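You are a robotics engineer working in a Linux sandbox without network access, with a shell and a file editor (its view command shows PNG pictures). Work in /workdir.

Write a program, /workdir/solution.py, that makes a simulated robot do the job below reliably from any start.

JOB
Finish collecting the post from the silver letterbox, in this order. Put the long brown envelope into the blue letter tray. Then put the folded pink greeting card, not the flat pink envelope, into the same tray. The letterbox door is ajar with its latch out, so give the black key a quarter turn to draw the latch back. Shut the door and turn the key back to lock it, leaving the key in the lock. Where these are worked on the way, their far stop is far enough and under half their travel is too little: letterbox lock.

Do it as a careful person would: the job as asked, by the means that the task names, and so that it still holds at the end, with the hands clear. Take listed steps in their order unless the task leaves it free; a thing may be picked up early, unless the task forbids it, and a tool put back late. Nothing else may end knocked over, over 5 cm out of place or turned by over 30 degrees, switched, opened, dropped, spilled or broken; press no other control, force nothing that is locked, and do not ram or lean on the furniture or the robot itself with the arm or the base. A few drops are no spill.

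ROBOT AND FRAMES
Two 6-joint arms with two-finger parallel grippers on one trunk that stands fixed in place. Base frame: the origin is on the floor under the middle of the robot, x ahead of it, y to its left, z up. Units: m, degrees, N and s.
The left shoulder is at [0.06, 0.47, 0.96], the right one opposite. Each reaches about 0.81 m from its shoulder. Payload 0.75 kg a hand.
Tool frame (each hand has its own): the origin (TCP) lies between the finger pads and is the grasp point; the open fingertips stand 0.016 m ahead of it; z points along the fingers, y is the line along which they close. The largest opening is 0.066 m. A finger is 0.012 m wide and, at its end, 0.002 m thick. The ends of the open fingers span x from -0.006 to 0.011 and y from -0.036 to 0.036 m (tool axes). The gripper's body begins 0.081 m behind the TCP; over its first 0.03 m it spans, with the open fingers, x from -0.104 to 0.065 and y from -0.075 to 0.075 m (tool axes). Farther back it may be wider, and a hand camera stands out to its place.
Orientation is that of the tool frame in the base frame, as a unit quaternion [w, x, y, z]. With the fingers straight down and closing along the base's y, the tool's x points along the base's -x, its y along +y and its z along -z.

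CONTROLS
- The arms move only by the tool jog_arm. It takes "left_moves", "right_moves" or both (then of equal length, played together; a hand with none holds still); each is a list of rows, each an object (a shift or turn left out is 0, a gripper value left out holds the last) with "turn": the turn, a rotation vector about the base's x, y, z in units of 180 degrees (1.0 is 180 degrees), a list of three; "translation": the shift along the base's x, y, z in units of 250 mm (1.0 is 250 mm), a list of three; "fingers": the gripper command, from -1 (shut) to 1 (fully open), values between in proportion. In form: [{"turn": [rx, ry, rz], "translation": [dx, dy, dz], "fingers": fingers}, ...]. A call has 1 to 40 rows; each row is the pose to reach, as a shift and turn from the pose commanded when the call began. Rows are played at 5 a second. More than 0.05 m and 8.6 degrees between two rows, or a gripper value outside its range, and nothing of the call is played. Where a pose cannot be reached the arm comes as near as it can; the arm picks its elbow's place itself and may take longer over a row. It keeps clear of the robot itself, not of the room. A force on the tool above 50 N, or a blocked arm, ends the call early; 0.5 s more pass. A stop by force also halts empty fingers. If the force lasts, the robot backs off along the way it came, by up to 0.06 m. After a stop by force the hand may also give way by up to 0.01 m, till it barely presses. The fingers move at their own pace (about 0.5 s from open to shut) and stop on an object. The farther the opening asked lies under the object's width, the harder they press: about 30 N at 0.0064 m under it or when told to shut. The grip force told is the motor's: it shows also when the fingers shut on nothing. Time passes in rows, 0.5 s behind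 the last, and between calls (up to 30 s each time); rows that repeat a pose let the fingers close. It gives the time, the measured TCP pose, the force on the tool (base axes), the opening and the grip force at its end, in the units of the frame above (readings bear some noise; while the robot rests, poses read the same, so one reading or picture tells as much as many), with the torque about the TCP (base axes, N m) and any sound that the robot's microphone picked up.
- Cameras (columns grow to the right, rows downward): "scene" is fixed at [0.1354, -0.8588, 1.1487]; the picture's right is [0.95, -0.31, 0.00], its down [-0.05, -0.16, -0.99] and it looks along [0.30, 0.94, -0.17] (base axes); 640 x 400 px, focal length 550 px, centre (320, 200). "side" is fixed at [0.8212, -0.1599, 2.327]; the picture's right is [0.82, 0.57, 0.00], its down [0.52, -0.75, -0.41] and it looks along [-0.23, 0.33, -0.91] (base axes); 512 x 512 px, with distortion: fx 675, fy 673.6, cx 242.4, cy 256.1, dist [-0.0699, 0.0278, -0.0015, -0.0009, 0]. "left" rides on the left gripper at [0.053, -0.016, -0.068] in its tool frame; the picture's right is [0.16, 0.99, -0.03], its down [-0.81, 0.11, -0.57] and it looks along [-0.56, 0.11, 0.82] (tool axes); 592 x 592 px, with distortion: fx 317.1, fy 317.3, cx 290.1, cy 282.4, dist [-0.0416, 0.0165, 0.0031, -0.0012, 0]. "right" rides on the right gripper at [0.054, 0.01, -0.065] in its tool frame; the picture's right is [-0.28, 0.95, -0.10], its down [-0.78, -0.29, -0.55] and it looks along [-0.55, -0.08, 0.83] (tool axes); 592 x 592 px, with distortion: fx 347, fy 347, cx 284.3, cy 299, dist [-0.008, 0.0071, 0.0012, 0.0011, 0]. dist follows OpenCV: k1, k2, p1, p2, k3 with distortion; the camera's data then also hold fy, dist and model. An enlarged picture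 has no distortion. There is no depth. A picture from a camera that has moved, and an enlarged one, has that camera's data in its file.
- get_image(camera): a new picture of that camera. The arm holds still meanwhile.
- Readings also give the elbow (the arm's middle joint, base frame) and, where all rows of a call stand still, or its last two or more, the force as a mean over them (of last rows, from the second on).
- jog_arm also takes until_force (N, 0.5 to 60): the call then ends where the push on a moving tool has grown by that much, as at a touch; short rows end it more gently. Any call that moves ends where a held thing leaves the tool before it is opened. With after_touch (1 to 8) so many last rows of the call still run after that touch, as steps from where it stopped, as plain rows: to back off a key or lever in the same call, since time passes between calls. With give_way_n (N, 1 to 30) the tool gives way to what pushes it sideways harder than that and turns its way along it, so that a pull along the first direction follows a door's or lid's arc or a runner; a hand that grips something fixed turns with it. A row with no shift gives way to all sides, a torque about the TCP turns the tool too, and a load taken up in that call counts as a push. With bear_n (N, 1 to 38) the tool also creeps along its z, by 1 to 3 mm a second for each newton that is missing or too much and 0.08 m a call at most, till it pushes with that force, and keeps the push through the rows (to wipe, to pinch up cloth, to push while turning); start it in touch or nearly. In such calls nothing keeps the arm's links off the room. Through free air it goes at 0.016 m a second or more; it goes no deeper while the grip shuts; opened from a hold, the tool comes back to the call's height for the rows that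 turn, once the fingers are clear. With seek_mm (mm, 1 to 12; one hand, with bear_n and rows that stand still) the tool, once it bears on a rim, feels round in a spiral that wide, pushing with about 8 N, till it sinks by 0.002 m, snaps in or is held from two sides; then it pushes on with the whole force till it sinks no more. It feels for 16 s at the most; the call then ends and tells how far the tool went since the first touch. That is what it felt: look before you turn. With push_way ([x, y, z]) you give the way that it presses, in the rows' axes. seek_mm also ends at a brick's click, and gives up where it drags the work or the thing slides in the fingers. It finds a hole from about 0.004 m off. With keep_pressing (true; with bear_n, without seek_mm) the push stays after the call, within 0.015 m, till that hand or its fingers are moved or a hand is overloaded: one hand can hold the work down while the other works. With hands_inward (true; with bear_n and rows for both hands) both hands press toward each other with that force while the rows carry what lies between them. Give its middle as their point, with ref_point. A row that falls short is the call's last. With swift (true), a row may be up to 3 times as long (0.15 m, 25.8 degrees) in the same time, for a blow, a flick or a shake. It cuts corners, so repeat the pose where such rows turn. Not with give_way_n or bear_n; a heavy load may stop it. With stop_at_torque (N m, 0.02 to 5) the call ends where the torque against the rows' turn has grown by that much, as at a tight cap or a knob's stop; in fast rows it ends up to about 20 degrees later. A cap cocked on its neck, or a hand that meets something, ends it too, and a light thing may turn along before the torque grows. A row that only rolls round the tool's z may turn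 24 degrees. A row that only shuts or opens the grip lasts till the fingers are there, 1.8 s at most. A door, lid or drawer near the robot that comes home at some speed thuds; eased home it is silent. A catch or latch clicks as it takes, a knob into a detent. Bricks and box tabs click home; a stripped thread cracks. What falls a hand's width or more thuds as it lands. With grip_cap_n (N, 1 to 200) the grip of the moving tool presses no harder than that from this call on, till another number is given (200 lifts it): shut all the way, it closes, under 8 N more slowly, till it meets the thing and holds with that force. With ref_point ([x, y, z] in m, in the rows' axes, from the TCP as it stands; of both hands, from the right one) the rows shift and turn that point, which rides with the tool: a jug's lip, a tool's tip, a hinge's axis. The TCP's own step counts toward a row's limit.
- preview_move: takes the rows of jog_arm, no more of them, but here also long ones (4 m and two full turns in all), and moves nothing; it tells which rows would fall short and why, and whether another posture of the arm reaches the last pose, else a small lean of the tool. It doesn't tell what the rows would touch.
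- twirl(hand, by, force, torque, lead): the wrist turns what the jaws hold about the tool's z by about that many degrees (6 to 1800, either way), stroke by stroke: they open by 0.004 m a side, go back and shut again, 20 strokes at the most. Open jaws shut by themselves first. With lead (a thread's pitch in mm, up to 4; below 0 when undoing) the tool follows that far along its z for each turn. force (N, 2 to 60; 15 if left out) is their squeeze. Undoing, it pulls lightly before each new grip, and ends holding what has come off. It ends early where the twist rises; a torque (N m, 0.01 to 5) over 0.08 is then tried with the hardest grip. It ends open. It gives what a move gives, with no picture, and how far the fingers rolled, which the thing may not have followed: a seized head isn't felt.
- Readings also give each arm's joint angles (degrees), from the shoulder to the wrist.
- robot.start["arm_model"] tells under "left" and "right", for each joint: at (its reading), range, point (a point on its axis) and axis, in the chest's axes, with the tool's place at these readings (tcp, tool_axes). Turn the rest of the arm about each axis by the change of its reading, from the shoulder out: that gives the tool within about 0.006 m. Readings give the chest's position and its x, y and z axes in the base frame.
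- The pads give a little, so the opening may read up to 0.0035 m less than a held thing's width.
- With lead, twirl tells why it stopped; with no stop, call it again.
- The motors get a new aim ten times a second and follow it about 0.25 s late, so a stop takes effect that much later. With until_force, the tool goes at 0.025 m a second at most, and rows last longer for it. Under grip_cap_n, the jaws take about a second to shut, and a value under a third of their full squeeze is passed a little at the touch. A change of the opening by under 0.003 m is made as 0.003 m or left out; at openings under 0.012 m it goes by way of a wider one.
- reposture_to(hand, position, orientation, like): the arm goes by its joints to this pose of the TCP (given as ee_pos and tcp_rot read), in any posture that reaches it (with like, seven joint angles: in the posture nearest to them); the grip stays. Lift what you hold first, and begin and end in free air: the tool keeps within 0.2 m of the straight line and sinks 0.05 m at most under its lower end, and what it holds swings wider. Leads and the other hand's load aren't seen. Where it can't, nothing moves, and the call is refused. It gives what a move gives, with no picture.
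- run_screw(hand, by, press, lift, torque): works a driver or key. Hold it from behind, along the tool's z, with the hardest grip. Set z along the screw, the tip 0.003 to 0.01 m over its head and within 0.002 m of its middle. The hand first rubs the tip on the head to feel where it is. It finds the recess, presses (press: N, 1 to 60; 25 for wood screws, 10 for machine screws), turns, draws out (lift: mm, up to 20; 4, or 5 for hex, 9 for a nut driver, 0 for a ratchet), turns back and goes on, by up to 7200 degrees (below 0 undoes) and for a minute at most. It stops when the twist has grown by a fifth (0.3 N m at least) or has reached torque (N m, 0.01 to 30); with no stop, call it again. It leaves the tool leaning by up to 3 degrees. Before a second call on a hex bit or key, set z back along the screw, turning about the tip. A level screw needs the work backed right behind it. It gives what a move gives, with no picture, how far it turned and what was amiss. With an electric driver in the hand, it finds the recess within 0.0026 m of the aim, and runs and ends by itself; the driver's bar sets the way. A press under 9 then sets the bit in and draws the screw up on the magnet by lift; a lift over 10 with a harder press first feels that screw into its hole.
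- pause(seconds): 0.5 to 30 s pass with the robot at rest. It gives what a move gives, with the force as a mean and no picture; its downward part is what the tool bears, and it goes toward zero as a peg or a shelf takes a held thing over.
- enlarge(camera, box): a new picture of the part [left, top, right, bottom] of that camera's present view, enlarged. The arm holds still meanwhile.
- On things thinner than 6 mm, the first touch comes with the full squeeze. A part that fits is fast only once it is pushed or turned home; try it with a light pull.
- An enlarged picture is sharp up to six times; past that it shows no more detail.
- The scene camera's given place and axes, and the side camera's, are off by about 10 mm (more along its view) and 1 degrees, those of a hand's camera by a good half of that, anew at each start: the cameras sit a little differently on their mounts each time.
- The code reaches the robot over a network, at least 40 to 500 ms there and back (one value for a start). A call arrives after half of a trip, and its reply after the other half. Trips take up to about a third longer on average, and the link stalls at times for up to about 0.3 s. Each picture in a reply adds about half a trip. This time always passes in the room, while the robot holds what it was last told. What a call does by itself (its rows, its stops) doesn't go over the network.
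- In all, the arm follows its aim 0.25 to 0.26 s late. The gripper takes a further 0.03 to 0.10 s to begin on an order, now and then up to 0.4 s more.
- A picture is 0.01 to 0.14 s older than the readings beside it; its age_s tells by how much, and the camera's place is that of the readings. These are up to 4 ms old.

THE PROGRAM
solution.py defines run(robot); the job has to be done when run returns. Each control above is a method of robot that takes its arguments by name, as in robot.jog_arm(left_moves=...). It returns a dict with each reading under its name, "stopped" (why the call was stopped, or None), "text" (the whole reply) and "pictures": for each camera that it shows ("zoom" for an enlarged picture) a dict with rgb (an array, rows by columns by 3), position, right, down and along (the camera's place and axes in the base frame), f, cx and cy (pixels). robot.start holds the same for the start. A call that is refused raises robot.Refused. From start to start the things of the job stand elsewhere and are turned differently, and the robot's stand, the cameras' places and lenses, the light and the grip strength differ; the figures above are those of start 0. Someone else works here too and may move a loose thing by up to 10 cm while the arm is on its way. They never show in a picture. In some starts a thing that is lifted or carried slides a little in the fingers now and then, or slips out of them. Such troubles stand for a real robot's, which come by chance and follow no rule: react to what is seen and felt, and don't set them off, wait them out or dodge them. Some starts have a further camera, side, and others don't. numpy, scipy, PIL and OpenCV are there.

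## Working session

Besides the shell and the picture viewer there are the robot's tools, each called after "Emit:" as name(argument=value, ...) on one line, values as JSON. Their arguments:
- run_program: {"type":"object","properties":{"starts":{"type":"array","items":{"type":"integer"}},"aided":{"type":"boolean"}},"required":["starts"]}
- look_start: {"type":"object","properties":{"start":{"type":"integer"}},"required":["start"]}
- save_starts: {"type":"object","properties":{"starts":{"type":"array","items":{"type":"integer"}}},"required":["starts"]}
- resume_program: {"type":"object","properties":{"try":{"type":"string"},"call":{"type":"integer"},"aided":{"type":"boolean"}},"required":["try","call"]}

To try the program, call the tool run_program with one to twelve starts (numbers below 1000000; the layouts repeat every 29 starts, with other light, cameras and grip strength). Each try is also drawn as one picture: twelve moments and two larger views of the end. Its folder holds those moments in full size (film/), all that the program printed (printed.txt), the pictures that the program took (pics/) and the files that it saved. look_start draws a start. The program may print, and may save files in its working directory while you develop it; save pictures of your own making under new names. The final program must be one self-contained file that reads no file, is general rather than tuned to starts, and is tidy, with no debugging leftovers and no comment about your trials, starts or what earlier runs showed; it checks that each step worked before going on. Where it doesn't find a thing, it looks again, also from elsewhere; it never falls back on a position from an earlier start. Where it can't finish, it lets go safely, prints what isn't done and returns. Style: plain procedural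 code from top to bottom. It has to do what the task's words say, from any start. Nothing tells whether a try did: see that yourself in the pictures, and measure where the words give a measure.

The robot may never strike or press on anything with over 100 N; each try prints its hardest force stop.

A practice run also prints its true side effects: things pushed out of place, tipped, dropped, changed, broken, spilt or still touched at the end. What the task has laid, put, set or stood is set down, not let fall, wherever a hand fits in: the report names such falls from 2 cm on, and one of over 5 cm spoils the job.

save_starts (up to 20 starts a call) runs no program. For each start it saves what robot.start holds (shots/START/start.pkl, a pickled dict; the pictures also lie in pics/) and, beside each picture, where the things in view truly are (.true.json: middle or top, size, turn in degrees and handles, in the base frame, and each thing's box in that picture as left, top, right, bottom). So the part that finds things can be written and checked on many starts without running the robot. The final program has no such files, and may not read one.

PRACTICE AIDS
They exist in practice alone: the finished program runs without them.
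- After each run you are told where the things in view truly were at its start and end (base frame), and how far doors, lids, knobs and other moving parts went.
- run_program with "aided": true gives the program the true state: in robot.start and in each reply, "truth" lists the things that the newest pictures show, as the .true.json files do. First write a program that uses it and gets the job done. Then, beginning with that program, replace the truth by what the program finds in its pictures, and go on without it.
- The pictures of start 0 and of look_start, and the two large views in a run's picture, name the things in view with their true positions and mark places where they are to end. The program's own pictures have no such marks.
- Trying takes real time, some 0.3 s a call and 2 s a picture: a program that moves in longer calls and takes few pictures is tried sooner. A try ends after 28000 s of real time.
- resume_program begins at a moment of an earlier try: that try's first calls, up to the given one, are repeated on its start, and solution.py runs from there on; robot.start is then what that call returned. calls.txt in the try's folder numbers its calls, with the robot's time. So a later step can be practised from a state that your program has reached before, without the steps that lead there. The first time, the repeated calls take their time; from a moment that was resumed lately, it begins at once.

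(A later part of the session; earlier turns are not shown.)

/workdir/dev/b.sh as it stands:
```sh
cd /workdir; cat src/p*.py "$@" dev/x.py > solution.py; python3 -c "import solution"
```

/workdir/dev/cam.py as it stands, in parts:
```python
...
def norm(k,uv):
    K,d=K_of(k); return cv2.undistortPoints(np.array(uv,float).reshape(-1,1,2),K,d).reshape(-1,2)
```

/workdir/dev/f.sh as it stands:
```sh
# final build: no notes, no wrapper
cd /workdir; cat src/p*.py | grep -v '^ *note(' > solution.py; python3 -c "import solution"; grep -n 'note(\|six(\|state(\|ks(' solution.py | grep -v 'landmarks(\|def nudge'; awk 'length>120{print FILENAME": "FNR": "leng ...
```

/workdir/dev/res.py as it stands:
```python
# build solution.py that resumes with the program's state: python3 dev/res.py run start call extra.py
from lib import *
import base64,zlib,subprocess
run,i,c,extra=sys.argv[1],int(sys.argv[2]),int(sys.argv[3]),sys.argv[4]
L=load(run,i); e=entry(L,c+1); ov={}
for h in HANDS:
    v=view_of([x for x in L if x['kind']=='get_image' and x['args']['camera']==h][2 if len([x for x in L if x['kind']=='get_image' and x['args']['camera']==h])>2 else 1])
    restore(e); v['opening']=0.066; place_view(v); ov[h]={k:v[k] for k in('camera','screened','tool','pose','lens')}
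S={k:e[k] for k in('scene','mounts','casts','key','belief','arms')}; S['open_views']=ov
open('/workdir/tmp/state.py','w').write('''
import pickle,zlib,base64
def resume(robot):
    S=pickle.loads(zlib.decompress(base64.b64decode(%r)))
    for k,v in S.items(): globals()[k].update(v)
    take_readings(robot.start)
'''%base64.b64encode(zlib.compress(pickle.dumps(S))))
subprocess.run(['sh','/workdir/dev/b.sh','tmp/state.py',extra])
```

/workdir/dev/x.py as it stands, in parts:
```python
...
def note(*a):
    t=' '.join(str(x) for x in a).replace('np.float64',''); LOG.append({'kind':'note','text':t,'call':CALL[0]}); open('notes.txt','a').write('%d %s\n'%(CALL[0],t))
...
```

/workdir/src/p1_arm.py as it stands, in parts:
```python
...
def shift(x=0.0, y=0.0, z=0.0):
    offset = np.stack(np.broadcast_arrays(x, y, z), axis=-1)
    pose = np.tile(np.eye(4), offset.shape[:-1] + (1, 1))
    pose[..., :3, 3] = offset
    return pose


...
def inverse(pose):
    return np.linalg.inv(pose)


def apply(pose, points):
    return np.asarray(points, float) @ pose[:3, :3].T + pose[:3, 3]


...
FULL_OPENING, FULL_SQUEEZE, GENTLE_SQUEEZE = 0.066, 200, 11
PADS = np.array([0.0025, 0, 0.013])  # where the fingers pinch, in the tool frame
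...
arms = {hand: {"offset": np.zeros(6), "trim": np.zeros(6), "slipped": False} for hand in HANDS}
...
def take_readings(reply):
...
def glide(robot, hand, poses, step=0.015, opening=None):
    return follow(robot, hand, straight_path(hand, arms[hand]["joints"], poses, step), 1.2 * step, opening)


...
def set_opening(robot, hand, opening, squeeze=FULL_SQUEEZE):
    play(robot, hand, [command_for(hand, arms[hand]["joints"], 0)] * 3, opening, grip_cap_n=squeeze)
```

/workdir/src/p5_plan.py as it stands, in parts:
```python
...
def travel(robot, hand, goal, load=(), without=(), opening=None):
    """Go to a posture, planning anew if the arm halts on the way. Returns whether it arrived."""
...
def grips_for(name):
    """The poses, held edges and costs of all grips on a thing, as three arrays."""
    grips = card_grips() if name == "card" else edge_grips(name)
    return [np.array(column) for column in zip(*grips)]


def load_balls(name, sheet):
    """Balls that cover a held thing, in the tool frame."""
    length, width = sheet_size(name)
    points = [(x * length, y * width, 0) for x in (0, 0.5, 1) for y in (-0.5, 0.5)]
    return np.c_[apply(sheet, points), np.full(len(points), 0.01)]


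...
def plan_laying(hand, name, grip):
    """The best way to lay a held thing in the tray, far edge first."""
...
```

Emit:
resume_program(try="066_start6025", call=58, aided=true)

```text
start 6025: the program ran to its end; ended at 133 s after 6 calls; force stops 0; side effects: greeting card was dropped, not set down; greeting card was let fall 45 cm into its place; picture: runs/067_start6025/film.png
truly, at the start (base frame, m): brown envelope middle [0.684, -0.396, 1.074], turned -96.0 degrees; in tray middle [0.562, -0.038, 0.799], turned -47.0 degrees; greeting card middle [0.424, -0.786, 0.844], turned -17.0 degrees; letterbox lock middle [0.556, -0.474, 0.916], turned to 0.0 degrees (shut 0.0, open 90.0); letterbox door middle [0.586, -0.41, 0.91], turned to 25.0 degrees (shut 0.0, open 112.0); black key middle [0.546, -0.459, 0.915], turned -31.0 degrees; pen pot middle [0.403, -0.618, 0.814], turned 42.0 degrees; letterbox middle [0.67, -0.427, 0.919], turned -96.0 degrees
truly, at the end (base frame, m): brown envelope middle [0.585, -0.021, 0.77], turned 23.0 degrees; in tray middle [0.562, -0.038, 0.799], turned -47.0 degrees; greeting card middle [0.627, -0.007, 0.8], turned 140.0 degrees; letterbox lock middle [0.556, -0.474, 0.916], turned to 0.0 degrees (shut 0.0, open 90.0); letterbox door middle [0.586, -0.41, 0.91], turned to 25.0 degrees (shut 0.0, open 112.0); kitchen roll middle [0.818, -0.213, 0.89], turned -86.0 degrees; letterbox middle [0.67, -0.427, 0.919], turned -96.0 degrees; black key middle [0.546, -0.459, 0.915], turned -31.0 degrees
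truly, parts that move: letterbox lock turns from 0 (shut) to 90 (open) degrees: 0 at the start, 0 to 0 on the way, 0 at the end; letterbox door turns from 0 (shut) to 112 (open) degrees: 25 at the start, 25 to 25 on the way, 25 at the end
```

```bash
cd /workdir && cat $(ls -dt runs/* | head -1)/notes.txt | tr -d '()'; sh dev/f.sh
```

```text
1 40 [4.0, 15.0, 47.0, -89.0, 16.0, 66.0] w1.0 10.2 [-11.0, 11.0, 105.0]
2 46 [11.0, 15.0, 48.0, -107.0, 2.0, 58.0] w1.0 10.1 [-4.0, 20.0, 95.0]
3 52 [12.0, 16.0, 48.0, -107.0, -19.0, 52.0] w1.0 10.1 [-4.0, 36.0, 94.0]
4 58 [17.0, 18.0, 54.0, -116.0, -24.0, 43.0] w1.0 9.7 [-8.0, 48.0, 97.0]
5 STOP stopped in row 6 right hand: the held thing left the tool; the commanded pose is now the measured one
5 heard: thud
5 ASTRAY [  22.   22.   59. -126.  -28.   33.] [  22.   21.   59. -127.  -29.   35.] []
6 64 [22.0, 22.0, 59.0, -127.0, -29.0, 35.0] w0.0 23.9 [-129.0, 414.0, 162.0]
1770 solution.py
```

```bash
cd /workdir && cat > dev/e24.py <<'E'
def run(robot):
    resume(robot); h='right'; name='card'; grip=64
    _play=play
    def rel(tag):
        T=TRUE.get('greeting card'); d=1000*(apply(inverse(arms[h]['pose']),T['centre'])-PADS)
        note(tag,LOG[-1].get('reply',{}).get('t'),'w%.1f'%(1000*arms[h]['opening']),LOG[-1].get('reply',{}).get('right_grip_force'),d.round().tolist(),round(np.linalg.norm(d)))
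    def chunked(robot,hand,commands,opening,**o):
        cuts=list(range(0,min(41,len(commands)),8))+[min(48,len(commands))]
        for a,b in zip(cuts,cuts[1:]):
            ok=_play(robot,hand,commands[a:b],opening,**o); rel(b)
            if not ok: return False
        return True
    globals()['play']=chunked
    set_opening(robot,h,0.0); set_opening(robot,h,0.0,GENTLE_SQUEEZE); glide(robot,h,shift(z=0.1)@arms[h]['pose'])
    for k in range(2): take_readings(robot.pause(seconds=1)); rel('pause')
    load=load_balls(name,grips_for(name)[1][grip]); plan=plan_laying(h,name,grip)
    travel(robot,h,plan['joints'][0],load,(name,))
E
python3 dev/res.py 066 6025 52 dev/e24.py
```

```text
(no output)
```

Emit:
resume_program(try="066_start6025", call=53, aided=true)

```text
start 6025: the program ran to its end; ended at 137 s after 14 calls; force stops 0; side effects: greeting card is still touched; picture: runs/068_start6025/film.png
truly, at the start (base frame, m): brown envelope middle [0.684, -0.396, 1.074], turned -96.0 degrees; in tray middle [0.562, -0.038, 0.799], turned -47.0 degrees; greeting card middle [0.424, -0.786, 0.844], turned -17.0 degrees; letterbox lock middle [0.556, -0.474, 0.916], turned to 0.0 degrees (shut 0.0, open 90.0); letterbox door middle [0.586, -0.41, 0.91], turned to 25.0 degrees (shut 0.0, open 112.0); black key middle [0.546, -0.459, 0.915], turned -31.0 degrees; pen pot middle [0.403, -0.618, 0.814], turned 42.0 degrees; letterbox middle [0.67, -0.427, 0.919], turned -96.0 degrees
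truly, at the end (base frame, m): brown envelope middle [0.602, -0.028, 0.77], turned 18.0 degrees; in tray middle [0.562, -0.038, 0.799], turned -47.0 degrees; greeting card middle [0.636, -0.075, 1.073], turned -50.0 degrees; letterbox lock middle [0.556, -0.474, 0.916], turned to 0.0 degrees (shut 0.0, open 90.0); letterbox door middle [0.586, -0.41, 0.91], turned to 25.0 degrees (shut 0.0, open 112.0); kitchen roll middle [0.818, -0.213, 0.89], turned -86.0 degrees; letterbox middle [0.67, -0.427, 0.919], turned -96.0 degrees; black key middle [0.546, -0.459, 0.915], turned -31.0 degrees
truly, parts that move: letterbox lock turns from 0 (shut) to 90 (open) degrees: 0 at the start, 0 to 0 on the way, 0 at the end; letterbox door turns from 0 (shut) to 112 (open) degrees: 25 at the start, 25 to 25 on the way, 25 at the end
```

```bash
cd /workdir && cat $(ls -dt runs/* | head -1)/notes.txt | tr -d '()'; sh dev/f.sh
```

```text
1 3 108.3 w1.0 30.0 [-21.0, -13.0, 40.0] 47
2 3 109.7 w4.6 12.8 [-24.0, -13.0, 28.0] 40
3 7 112.0 w1.2 12.0 [-27.0, -11.0, 50.0] 57
4 pause 113.8 w1.2 11.7 [-27.0, -11.0, 51.0] 58
5 pause 115.6 w1.2 12.0 [-27.0, -11.0, 51.0] 58
6 8 118.7 w1.2 12.3 [-34.0, 5.0, 70.0] 78
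7 ASTRAY [-33.  14.  79. -12.  48. 124.] [-32.  12.  67. -12.  58. 122.] []
8 16 122.2 w1.2 11.7 [-29.0, 6.0, 66.0] 73
9 8 124.7 w1.2 12.1 [-32.0, 5.0, 79.0] 85
10 16 127.2 w1.2 11.9 [-21.0, -1.0, 79.0] 82
11 24 129.6 w1.2 11.8 [-37.0, 14.0, 77.0] 87
12 32 132.3 w1.2 12.2 [-35.0, 8.0, 76.0] 84
13 40 134.8 w1.2 12.5 [-30.0, 30.0, 75.0] 86
14 48 137.3 w1.2 12.6 [-40.0, 36.0, 76.0] 93
1770 solution.py
```

```bash
cd /workdir && sed -i 's/cuts=list(range(0,min(41,len(commands)),8))+\[min(48,len(commands))\]/cuts=list(range(0,len(commands),8))+[len(commands)]/' dev/e24.py && python3 dev/res.py 066 6025 53 dev/e24.py
```

```text
(no output)
```

Emit:
resume_program(try="066_start6025", call=53, aided=true)

```text
start 6025: the program ran to its end; ended at 140 s after 15 calls; force stops 0; side effects: greeting card is still touched; picture: runs/069_start6025/film.png
truly, at the start (base frame, m): brown envelope middle [0.684, -0.396, 1.074], turned -96.0 degrees; in tray middle [0.562, -0.038, 0.799], turned -47.0 degrees; greeting card middle [0.424, -0.786, 0.844], turned -17.0 degrees; letterbox lock middle [0.556, -0.474, 0.916], turned to 0.0 degrees (shut 0.0, open 90.0); letterbox door middle [0.586, -0.41, 0.91], turned to 25.0 degrees (shut 0.0, open 112.0); black key middle [0.546, -0.459, 0.915], turned -31.0 degrees; pen pot middle [0.403, -0.618, 0.814], turned 42.0 degrees; letterbox middle [0.67, -0.427, 0.919], turned -96.0 degrees
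truly, at the end (base frame, m): brown envelope middle [0.602, -0.028, 0.77], turned 18.0 degrees; in tray middle [0.562, -0.038, 0.799], turned -47.0 degrees; greeting card middle [0.548, -0.051, 0.955], turned -33.0 degrees; letterbox lock middle [0.556, -0.474, 0.916], turned to 0.0 degrees (shut 0.0, open 90.0); letterbox door middle [0.586, -0.41, 0.91], turned to 25.0 degrees (shut 0.0, open 112.0); kitchen roll middle [0.818, -0.213, 0.89], turned -86.0 degrees; letterbox middle [0.67, -0.427, 0.919], turned -96.0 degrees; black key middle [0.546, -0.459, 0.915], turned -31.0 degrees
truly, parts that move: letterbox lock turns from 0 (shut) to 90 (open) degrees: 0 at the start, 0 to 0 on the way, 0 at the end; letterbox door turns from 0 (shut) to 112 (open) degrees: 25 at the start, 25 to 25 on the way, 25 at the end
```

```bash
cd /workdir && cat $(ls -dt runs/* | head -1)/notes.txt | tr -d '()'; sh dev/f.sh
```

```text
1 3 108.2 w1.0 30.0 [-35.0, 11.0, 64.0] 74
2 3 109.7 w1.2 12.5 [-35.0, 12.0, 64.0] 74
3 7 112.0 w1.2 12.1 [-35.0, 13.0, 64.0] 74
4 pause 113.8 w1.2 11.8 [-35.0, 12.0, 64.0] 74
5 pause 115.6 w1.2 12.7 [-35.0, 12.0, 64.0] 74
6 8 118.2 w1.2 12.5 [-24.0, 8.0, 56.0] 62
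7 16 120.6 w1.2 12.5 [-25.0, 8.0, 64.0] 69
8 24 123.1 w1.2 12.4 [-20.0, -6.0, 70.0] 73
9 32 125.5 w1.2 12.2 [-18.0, 7.0, 61.0] 64
10 40 127.9 w1.2 12.4 [-33.0, 8.0, 67.0] 76
11 48 130.6 w1.2 12.5 [-25.0, 20.0, 58.0] 66
12 56 133.0 w1.2 12.5 [-29.0, 34.0, 58.0] 73
13 64 135.4 w1.2 12.4 [-38.0, 39.0, 65.0] 85
14 72 137.8 w1.2 12.5 [-36.0, 28.0, 55.0] 72
15 77 139.7 w1.2 12.2 [-37.0, 27.0, 47.0] 66
1770 solution.py
```

```bash
cd /workdir && wc -l solution.py src/*.py && grep -n "GENTLE_SQUEEZE" src/*.py
```

```text
  1770 solution.py
   302 src/p1_arm.py
   129 src/p2_shapes.py
   331 src/p3_see.py
   132 src/p4_things.py
   342 src/p5_plan.py
   287 src/p6_post.py
   239 src/p7_lock.py
    30 src/p9_run.py
  3562 total
src/p1_arm.py:101:FULL_OPENING, FULL_SQUEEZE, GENTLE_SQUEEZE = 0.066, 200, 11
src/p6_post.py:166:            set_opening(robot, hand, 0.0, GENTLE_SQUEEZE)
```

```bash
cd /workdir && cat src/p6_post.py
```

```text
# ---------------------------------------------------------------- finding things

CLEARLY, FAINTLY = 0.78, 0.25  # scores of sightings


def lookout(hand, inward=0):
    """Posture with the hand high up and looking down, turned that far towards the other arm."""
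    waist = turn(Z, -inward if hand == "left" else inward)
    return joints_for(hand, shift(*SHOULDER[hand]) @ waist @ shift(0.25, 0, 0.28) @ pointing(0, 82, 0), 1)


def overlooking(hand, place):
    return np.r_[heading(place - SHOULDER[hand]), lookout(hand)[1:]]


def park(robot, hand):
    if np.abs(arms[hand]["joints"] - lookout(hand)).max() > 5:
        travel(robot, hand, lookout(hand))


def fixed_views(robot):
    return [take_view(robot, camera) for camera in robot.start["pictures"] if camera not in HANDS]


def get_ready(robot):
    """Raise both arms, survey the workplace and calibrate the cameras."""
    take_readings(robot.start)
    believe(belief["mean"])
    for hand in HANDS:
        survey.append(make_view(robot.start["pictures"][hand], hand))
        reset_aim(robot, hand)
        for inward in (50, 0):
            raised = np.r_[arms[hand]["joints"][0], lookout(hand)[1:]]
            follow(robot, hand, [raised, lookout(hand, inward)], opening=FULL_OPENING)
            survey.append(take_view(robot, hand))
        calibrate_mount(survey[-3:])
        open_views[hand] = survey[-1]
    survey.extend(fixed_views(robot))
    for camera in robot.start["pictures"]:
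        calibrate_colours([view for view in survey if view["camera"] == camera])


def view_of_place(robot, place, aside=0.0):
    """A view down on a place from the nearer hand."""
    hand = min(HANDS, key=lambda hand: np.linalg.norm(place - SHOULDER[hand]))
    facing = shift(*place) @ turn(Z, heading(place - SHOULDER[hand]))
    eye = apply(facing, [-0.1, aside, 1.27 - place[2]])
    posture = viewpoint(open_views[hand], apply(facing, ring(0.17)), overlooking(hand, place), eye=eye)
    park(robot, OTHER[hand])
    travel(robot, hand, posture, opening=FULL_OPENING)
    return take_view(robot, hand)


def find(robot, names, views, place=None):
    """Find a thing that has one of several shapes: in the views, near a place, or all around.

    Returns the name of its shape, or None.
    """
    doubt = max(0.015, np.sqrt(belief["covariance"][1, 1]))
    sweep = list(itertools.product((50, 0, -45, -90, 80), HANDS))
    found, visited = [], []
    for _ in range(16):
        for view, name in itertools.product(views, names):
            place_view(view)
            found += sightings(view, name, scene["desk"] + scene["scale"] * LEVELS.get(name, 0), doubt)
        group = consensus(found)
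        note("group", [(each["name"][0], each["view"]["camera"][:2], round(each["score"], 2)) for each in group])
        if len(group) > 1 and group[0]["score"] > 0.82:
            break
        place = group[0]["pose"][:3, 3] if group else place
        visits = 3 if place is None else sum(np.linalg.norm(place - each) < 0.15 for each in visited)
        if visits < (3 if group else 1):
            visited.append(place)
            views = [view_of_place(robot, place, (0, 0.2, -0.2)[visits])]
        elif sweep:
            inward, hand = sweep.pop(0)
            travel(robot, hand, lookout(hand, inward), opening=FULL_OPENING)
            views = [take_view(robot, hand)]
        else:
            break
    for name in names:
        scene.pop(name, None)
    if not group or group[0]["score"] < 0.7:
        return None
    name = group[0]["name"]
    suppose(name, group[0]["pose"])
    for each in group:
        alike = track(each["view"], name, shift(*each["pose"][:3, 3]) @ turn(Z, heading(scene[name][:, 0])))
        if alike and alike["score"] > 0.85 * group[0]["score"]:
            learn(alike)
    return name


def place_letterbox():
    """Guess where the letterbox and its door are from the envelope that lies on it."""
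    flipped = 180 * (scene["envelope"][0, 0] < 0)
    scene["box"] = scene["envelope"] @ turn(Z, flipped) @ shift(*scene["scale"] * BOX_UNDER_ENVELOPE)
    shut = scene["box"] @ shift(*scene["scale"] * (BOX_HINGE - DOOR_HINGE))
    suppose("door", swung(shut, -AJAR))


def blank_out(view, name):
    """The view with whatever has a thing's colour counted as hiding what is behind it."""
    hidden = grow(colour_mask(view, name, shaded=True), 5)
    return dict(view, screened=view["screened"] | hidden, blind=view["blind"] | hidden)


def observe(view, name, least=CLEARLY):
    """Learn a thing's place from a view, be it where it was expected or not. Returns if it is clearly seen.

    A poorer sighting, down to the least score, still tells where to look next.
    """
    tracked = track(view, name, scene[name])
    note("track", name, tracked and (round(tracked["agreement"], 2), round(tracked["score"], 2), six(scene[name], tracked["pose"])))
    if tracked and tracked["agreement"] > 0.6 and learn(tracked):
        return True
    found = sightings(view, name, scene[name][2, 3], 0.015, shaded=True) + [tracked] * bool(tracked)
    best = max(found, key=lambda each: each["score"], default=None)
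    note("look", name, best and (round(best["score"], 2), six(scene[name], best["pose"])))
    if best is None or best["score"] < least:
        return False
    suppose(name, best["pose"])
    return learn(best) and best["score"] >= CLEARLY


def landmarks(name):
    """Points along a thing's edges."""
    edges = [np.linspace(part, np.roll(part, 1, axis=0), 3, endpoint=False) for part in parts_of(name)]
    return apply(scene[name], np.concatenate(edges, axis=1).reshape(-1, 3))


def near(pose, other, distance, degrees):
    move, spin = difference(pose, other)
    return np.linalg.norm(move) < distance and np.linalg.norm(spin) < degrees


# ---------------------------------------------------------------- the post

def shows_at_pads(view, name, tool):
    """Whether a thing's colour shows just ahead of the fingertips of a tool pose."""
    ahead = silhouette(view, tool, [box_corners((-0.03, -0.015, 0.005), (0.02, 0.015, 0.08))])
    note("shows", int(colour_mask(view, name, shaded=True)[ahead].sum()))
    return colour_mask(view, name, shaded=True)[ahead].sum() > 200


def pick(robot, name, plan):
    """Look at a thing from ever closer, pinch it and lift it. Returns whether it is held."""
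    hand, expected, poses = plan["hand"], scene[name], grips_for(name)[0][plan["grip"]]
    park(robot, OTHER[hand])
    overview = viewpoint(open_views[hand], landmarks(name), plan["joints"][0])
    if not (travel(robot, hand, overview, opening=FULL_OPENING)
            and observe(take_view(robot, hand), name) and near(scene[name], expected, 0.03, 15)
            and follow(robot, hand, straight_path(hand, plan["joints"][0], scene[name] @ poses[0])[-1:])):
        return False
    view = take_view(robot, hand)
    if not ((observe(view, name) or shows_at_pads(view, name, scene[name] @ poses[2]))
            and near(scene[name], expected, 0.04, 20)):
        return False
    look, ready, pinching, lifted = scene[name] @ poses
    if glide(robot, hand, ready, opening=0.042) and settle(robot, hand, ready, 0.004):
        settle(robot, hand, pinching, 0.003)
        set_opening(robot, hand, 0.0)
        if name != "envelope":  # the stiff card is squeezed out of a hard pinch
            set_opening(robot, hand, 0.0, GENTLE_SQUEEZE)
        glide(robot, hand, lifted)
        if arms[hand]["slipped"]:
            return False
        tool = arms[hand]["pose"]
        if near(tool, lifted, 0.045, 20) and shows_at_pads(take_view(robot, hand), name, tool):
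            return True
        glide(robot, hand, shift(z=0.004) @ pinching, 0.008)
        set_opening(robot, hand, 0.03)
    glide(robot, hand, [ready, look])
    return False


def set_down(robot, hand, name, grip, place):
    """Set a held thing down as it stood before, but at that place.

    The card would buckle if it were pressed down, so it slides the last bit between loose fingers.
    """
    poses, sheets, _ = grips_for(name)
    look, ready, pinching, _ = shift(z=0.002) @ place @ poses[grip]
    above = rate_grips(hand, name, place @ poses[[grip]], 0.0)[1][0, 3]
    if travel(robot, hand, above, load_balls(name, sheets[grip]), (name,)):
        settle(robot, hand, shift(z=0.033) @ pinching, 0.004)
        if not arms[hand]["slipped"]:
            glide(robot, hand, shift(z=0.01) @ pinching, 0.006)
            glide(robot, hand, pinching, 0.002, opening=0.006)
            set_opening(robot, hand, 0.03)
            glide(robot, hand, [ready, look])


def confirm_tray(robot, view, name, load):
    """Look at the tray past a held thing, from where it shows best, until its place is sure."""
    hand = view["camera"]
    hover = arms[hand]["joints"]
    for roll in (0, 45, -45, 0):
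        posture = viewpoint(view, landmarks("tray"), hover + [0, 0, 0, 0, 0, roll], load, (name,))
        if not travel(robot, hand, posture, load, (name,)):
            break
        if observe(blank_out(take_view(robot, hand), name), "tray", FAINTLY):
            return True
    return False


def deliver(robot, name, hand, grip):
    """Lay a held thing in the tray, or else set it down for a better grip. Returns whether it was laid."""
    load = load_balls(name, grips_for(name)[1][grip])
    sure = False
    for _ in range(5):
        plan, expected = plan_laying(hand, name, grip), scene["tray"]
        note("lay", round(plan["cost"], 1))
        relay = plan_relay(hand, name, grip) if plan["cost"] > RELAY_COST + 1 else plan
        if relay["cost"] < min(plan["cost"] - 1, IMPOSSIBLE):
            set_down(robot, hand, name, grip, relay["place"])
            return False
        if plan["cost"] >= IMPOSSIBLE or not travel(robot, hand, plan["joints"][0], load, (name,)):
            break
        view = blank_out(take_view(robot, hand), name)
        if observe(blank_out(view, "envelope"), "tray") or sure:
            if near(scene["tray"], expected, 0.02, 6):
                lay(robot, hand, scene["tray"] @ inverse(expected) @ plan["poses"], plan["rest"])
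                return True
        elif confirm_tray(robot, view, name, load):
            sure = True
        else:
            break
    if not arms[hand]["slipped"]:
        set_down(robot, hand, name, grip, scene[name])
    return False


def lay(robot, hand, poses, rest):
    """Lower a held thing into the tray, let go and rise again.

    Loose fingers guide its edge down the rest of its way, as far as there is room for the hand.
    """
    hover, _, lying = poses
    if not (glide(robot, hand, poses) or arms[hand]["slipped"]):
        glide(robot, hand, lying)
    lower = shift(*np.outer(rest, np.linspace(0, 1, 8))) @ lying
    part = rate(hand, lower[:, None], obstacles(hand), np.linspace(4, 0, 8))[0].argmin()
    note("sink", part)
    if part and rest.any():
        glide(robot, hand, lower[part], 0.006, opening=0.007)
    set_opening(robot, hand, 0.04)
    clear = arms[hand]["pose"] @ shift(z=-0.04)
    glide(robot, hand, [clear, shift(z=0.08) @ clear, hover])


def lies_in_tray(robot, name):
    """Whether a thing's colour is seen to lie within the tray."""
    for aside in (0, 0.15):
        view = view_of_place(robot, scene["tray"][:3, 3], aside)
        observe(view, "tray")
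        place_view(view)
        tray = grow(silhouette(view, scene["tray"], [np.vstack(parts_of("tray"))]), 8) & ~view["blind"]
        floor = silhouette(view, scene["tray"], parts_of("tray")[-1:])
        labels = cv2.connectedComponents(colour_mask(view, name, shaded=True))[1]
        patch = (labels > 0) & np.isin(labels, labels[floor])
        note("in tray", round(patch[tray].mean(), 2), round((patch & tray).sum() / (patch.sum() + 1), 2))
        if (patch & tray).sum() > max(0.03 * tray.sum(), 0.7 * patch.sum()):
            return True
    return False


def put_in_tray(robot, names):
    """Bring a thing, in whichever of its shapes it is found, into the tray. Returns whether it is there."""
    name = next(name for name in names if name in scene)
    for _ in range(7):
        plan, place = plan_picking(name), scene[name][:3, 3]
        note("pick", name, plan["hand"], plan["grip"], round(plan["cost"], 1))
        if plan["cost"] >= IMPOSSIBLE:
            observe(view_of_place(robot, scene["tray"][:3, 3]), "tray", FAINTLY)
        elif pick(robot, name, plan):
            laid = deliver(robot, name, plan["hand"], plan["grip"])
            place = np.r_[arms[plan["hand"]]["pose"][:2, 3], place[2]]
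            del scene[name]
            if laid and lies_in_tray(robot, name):
                return True
        name = find(robot, names, [view_of_place(robot, place, -0.1)] + fixed_views(robot), place)
        if name is None or near(shift(*scene[name][:3, 3]), shift(*scene["tray"][:3, 3]), 0.14, 1):
            return lies_in_tray(robot, names[0])
    return False
```

```bash
cd /workdir && sh dev/f.sh && wc -l solution.py && grep -c "note(" solution.py; cp solution.py final_070.py; cp -r src src_070
```

```text
1770 solution.py
1770 solution.py
0
```

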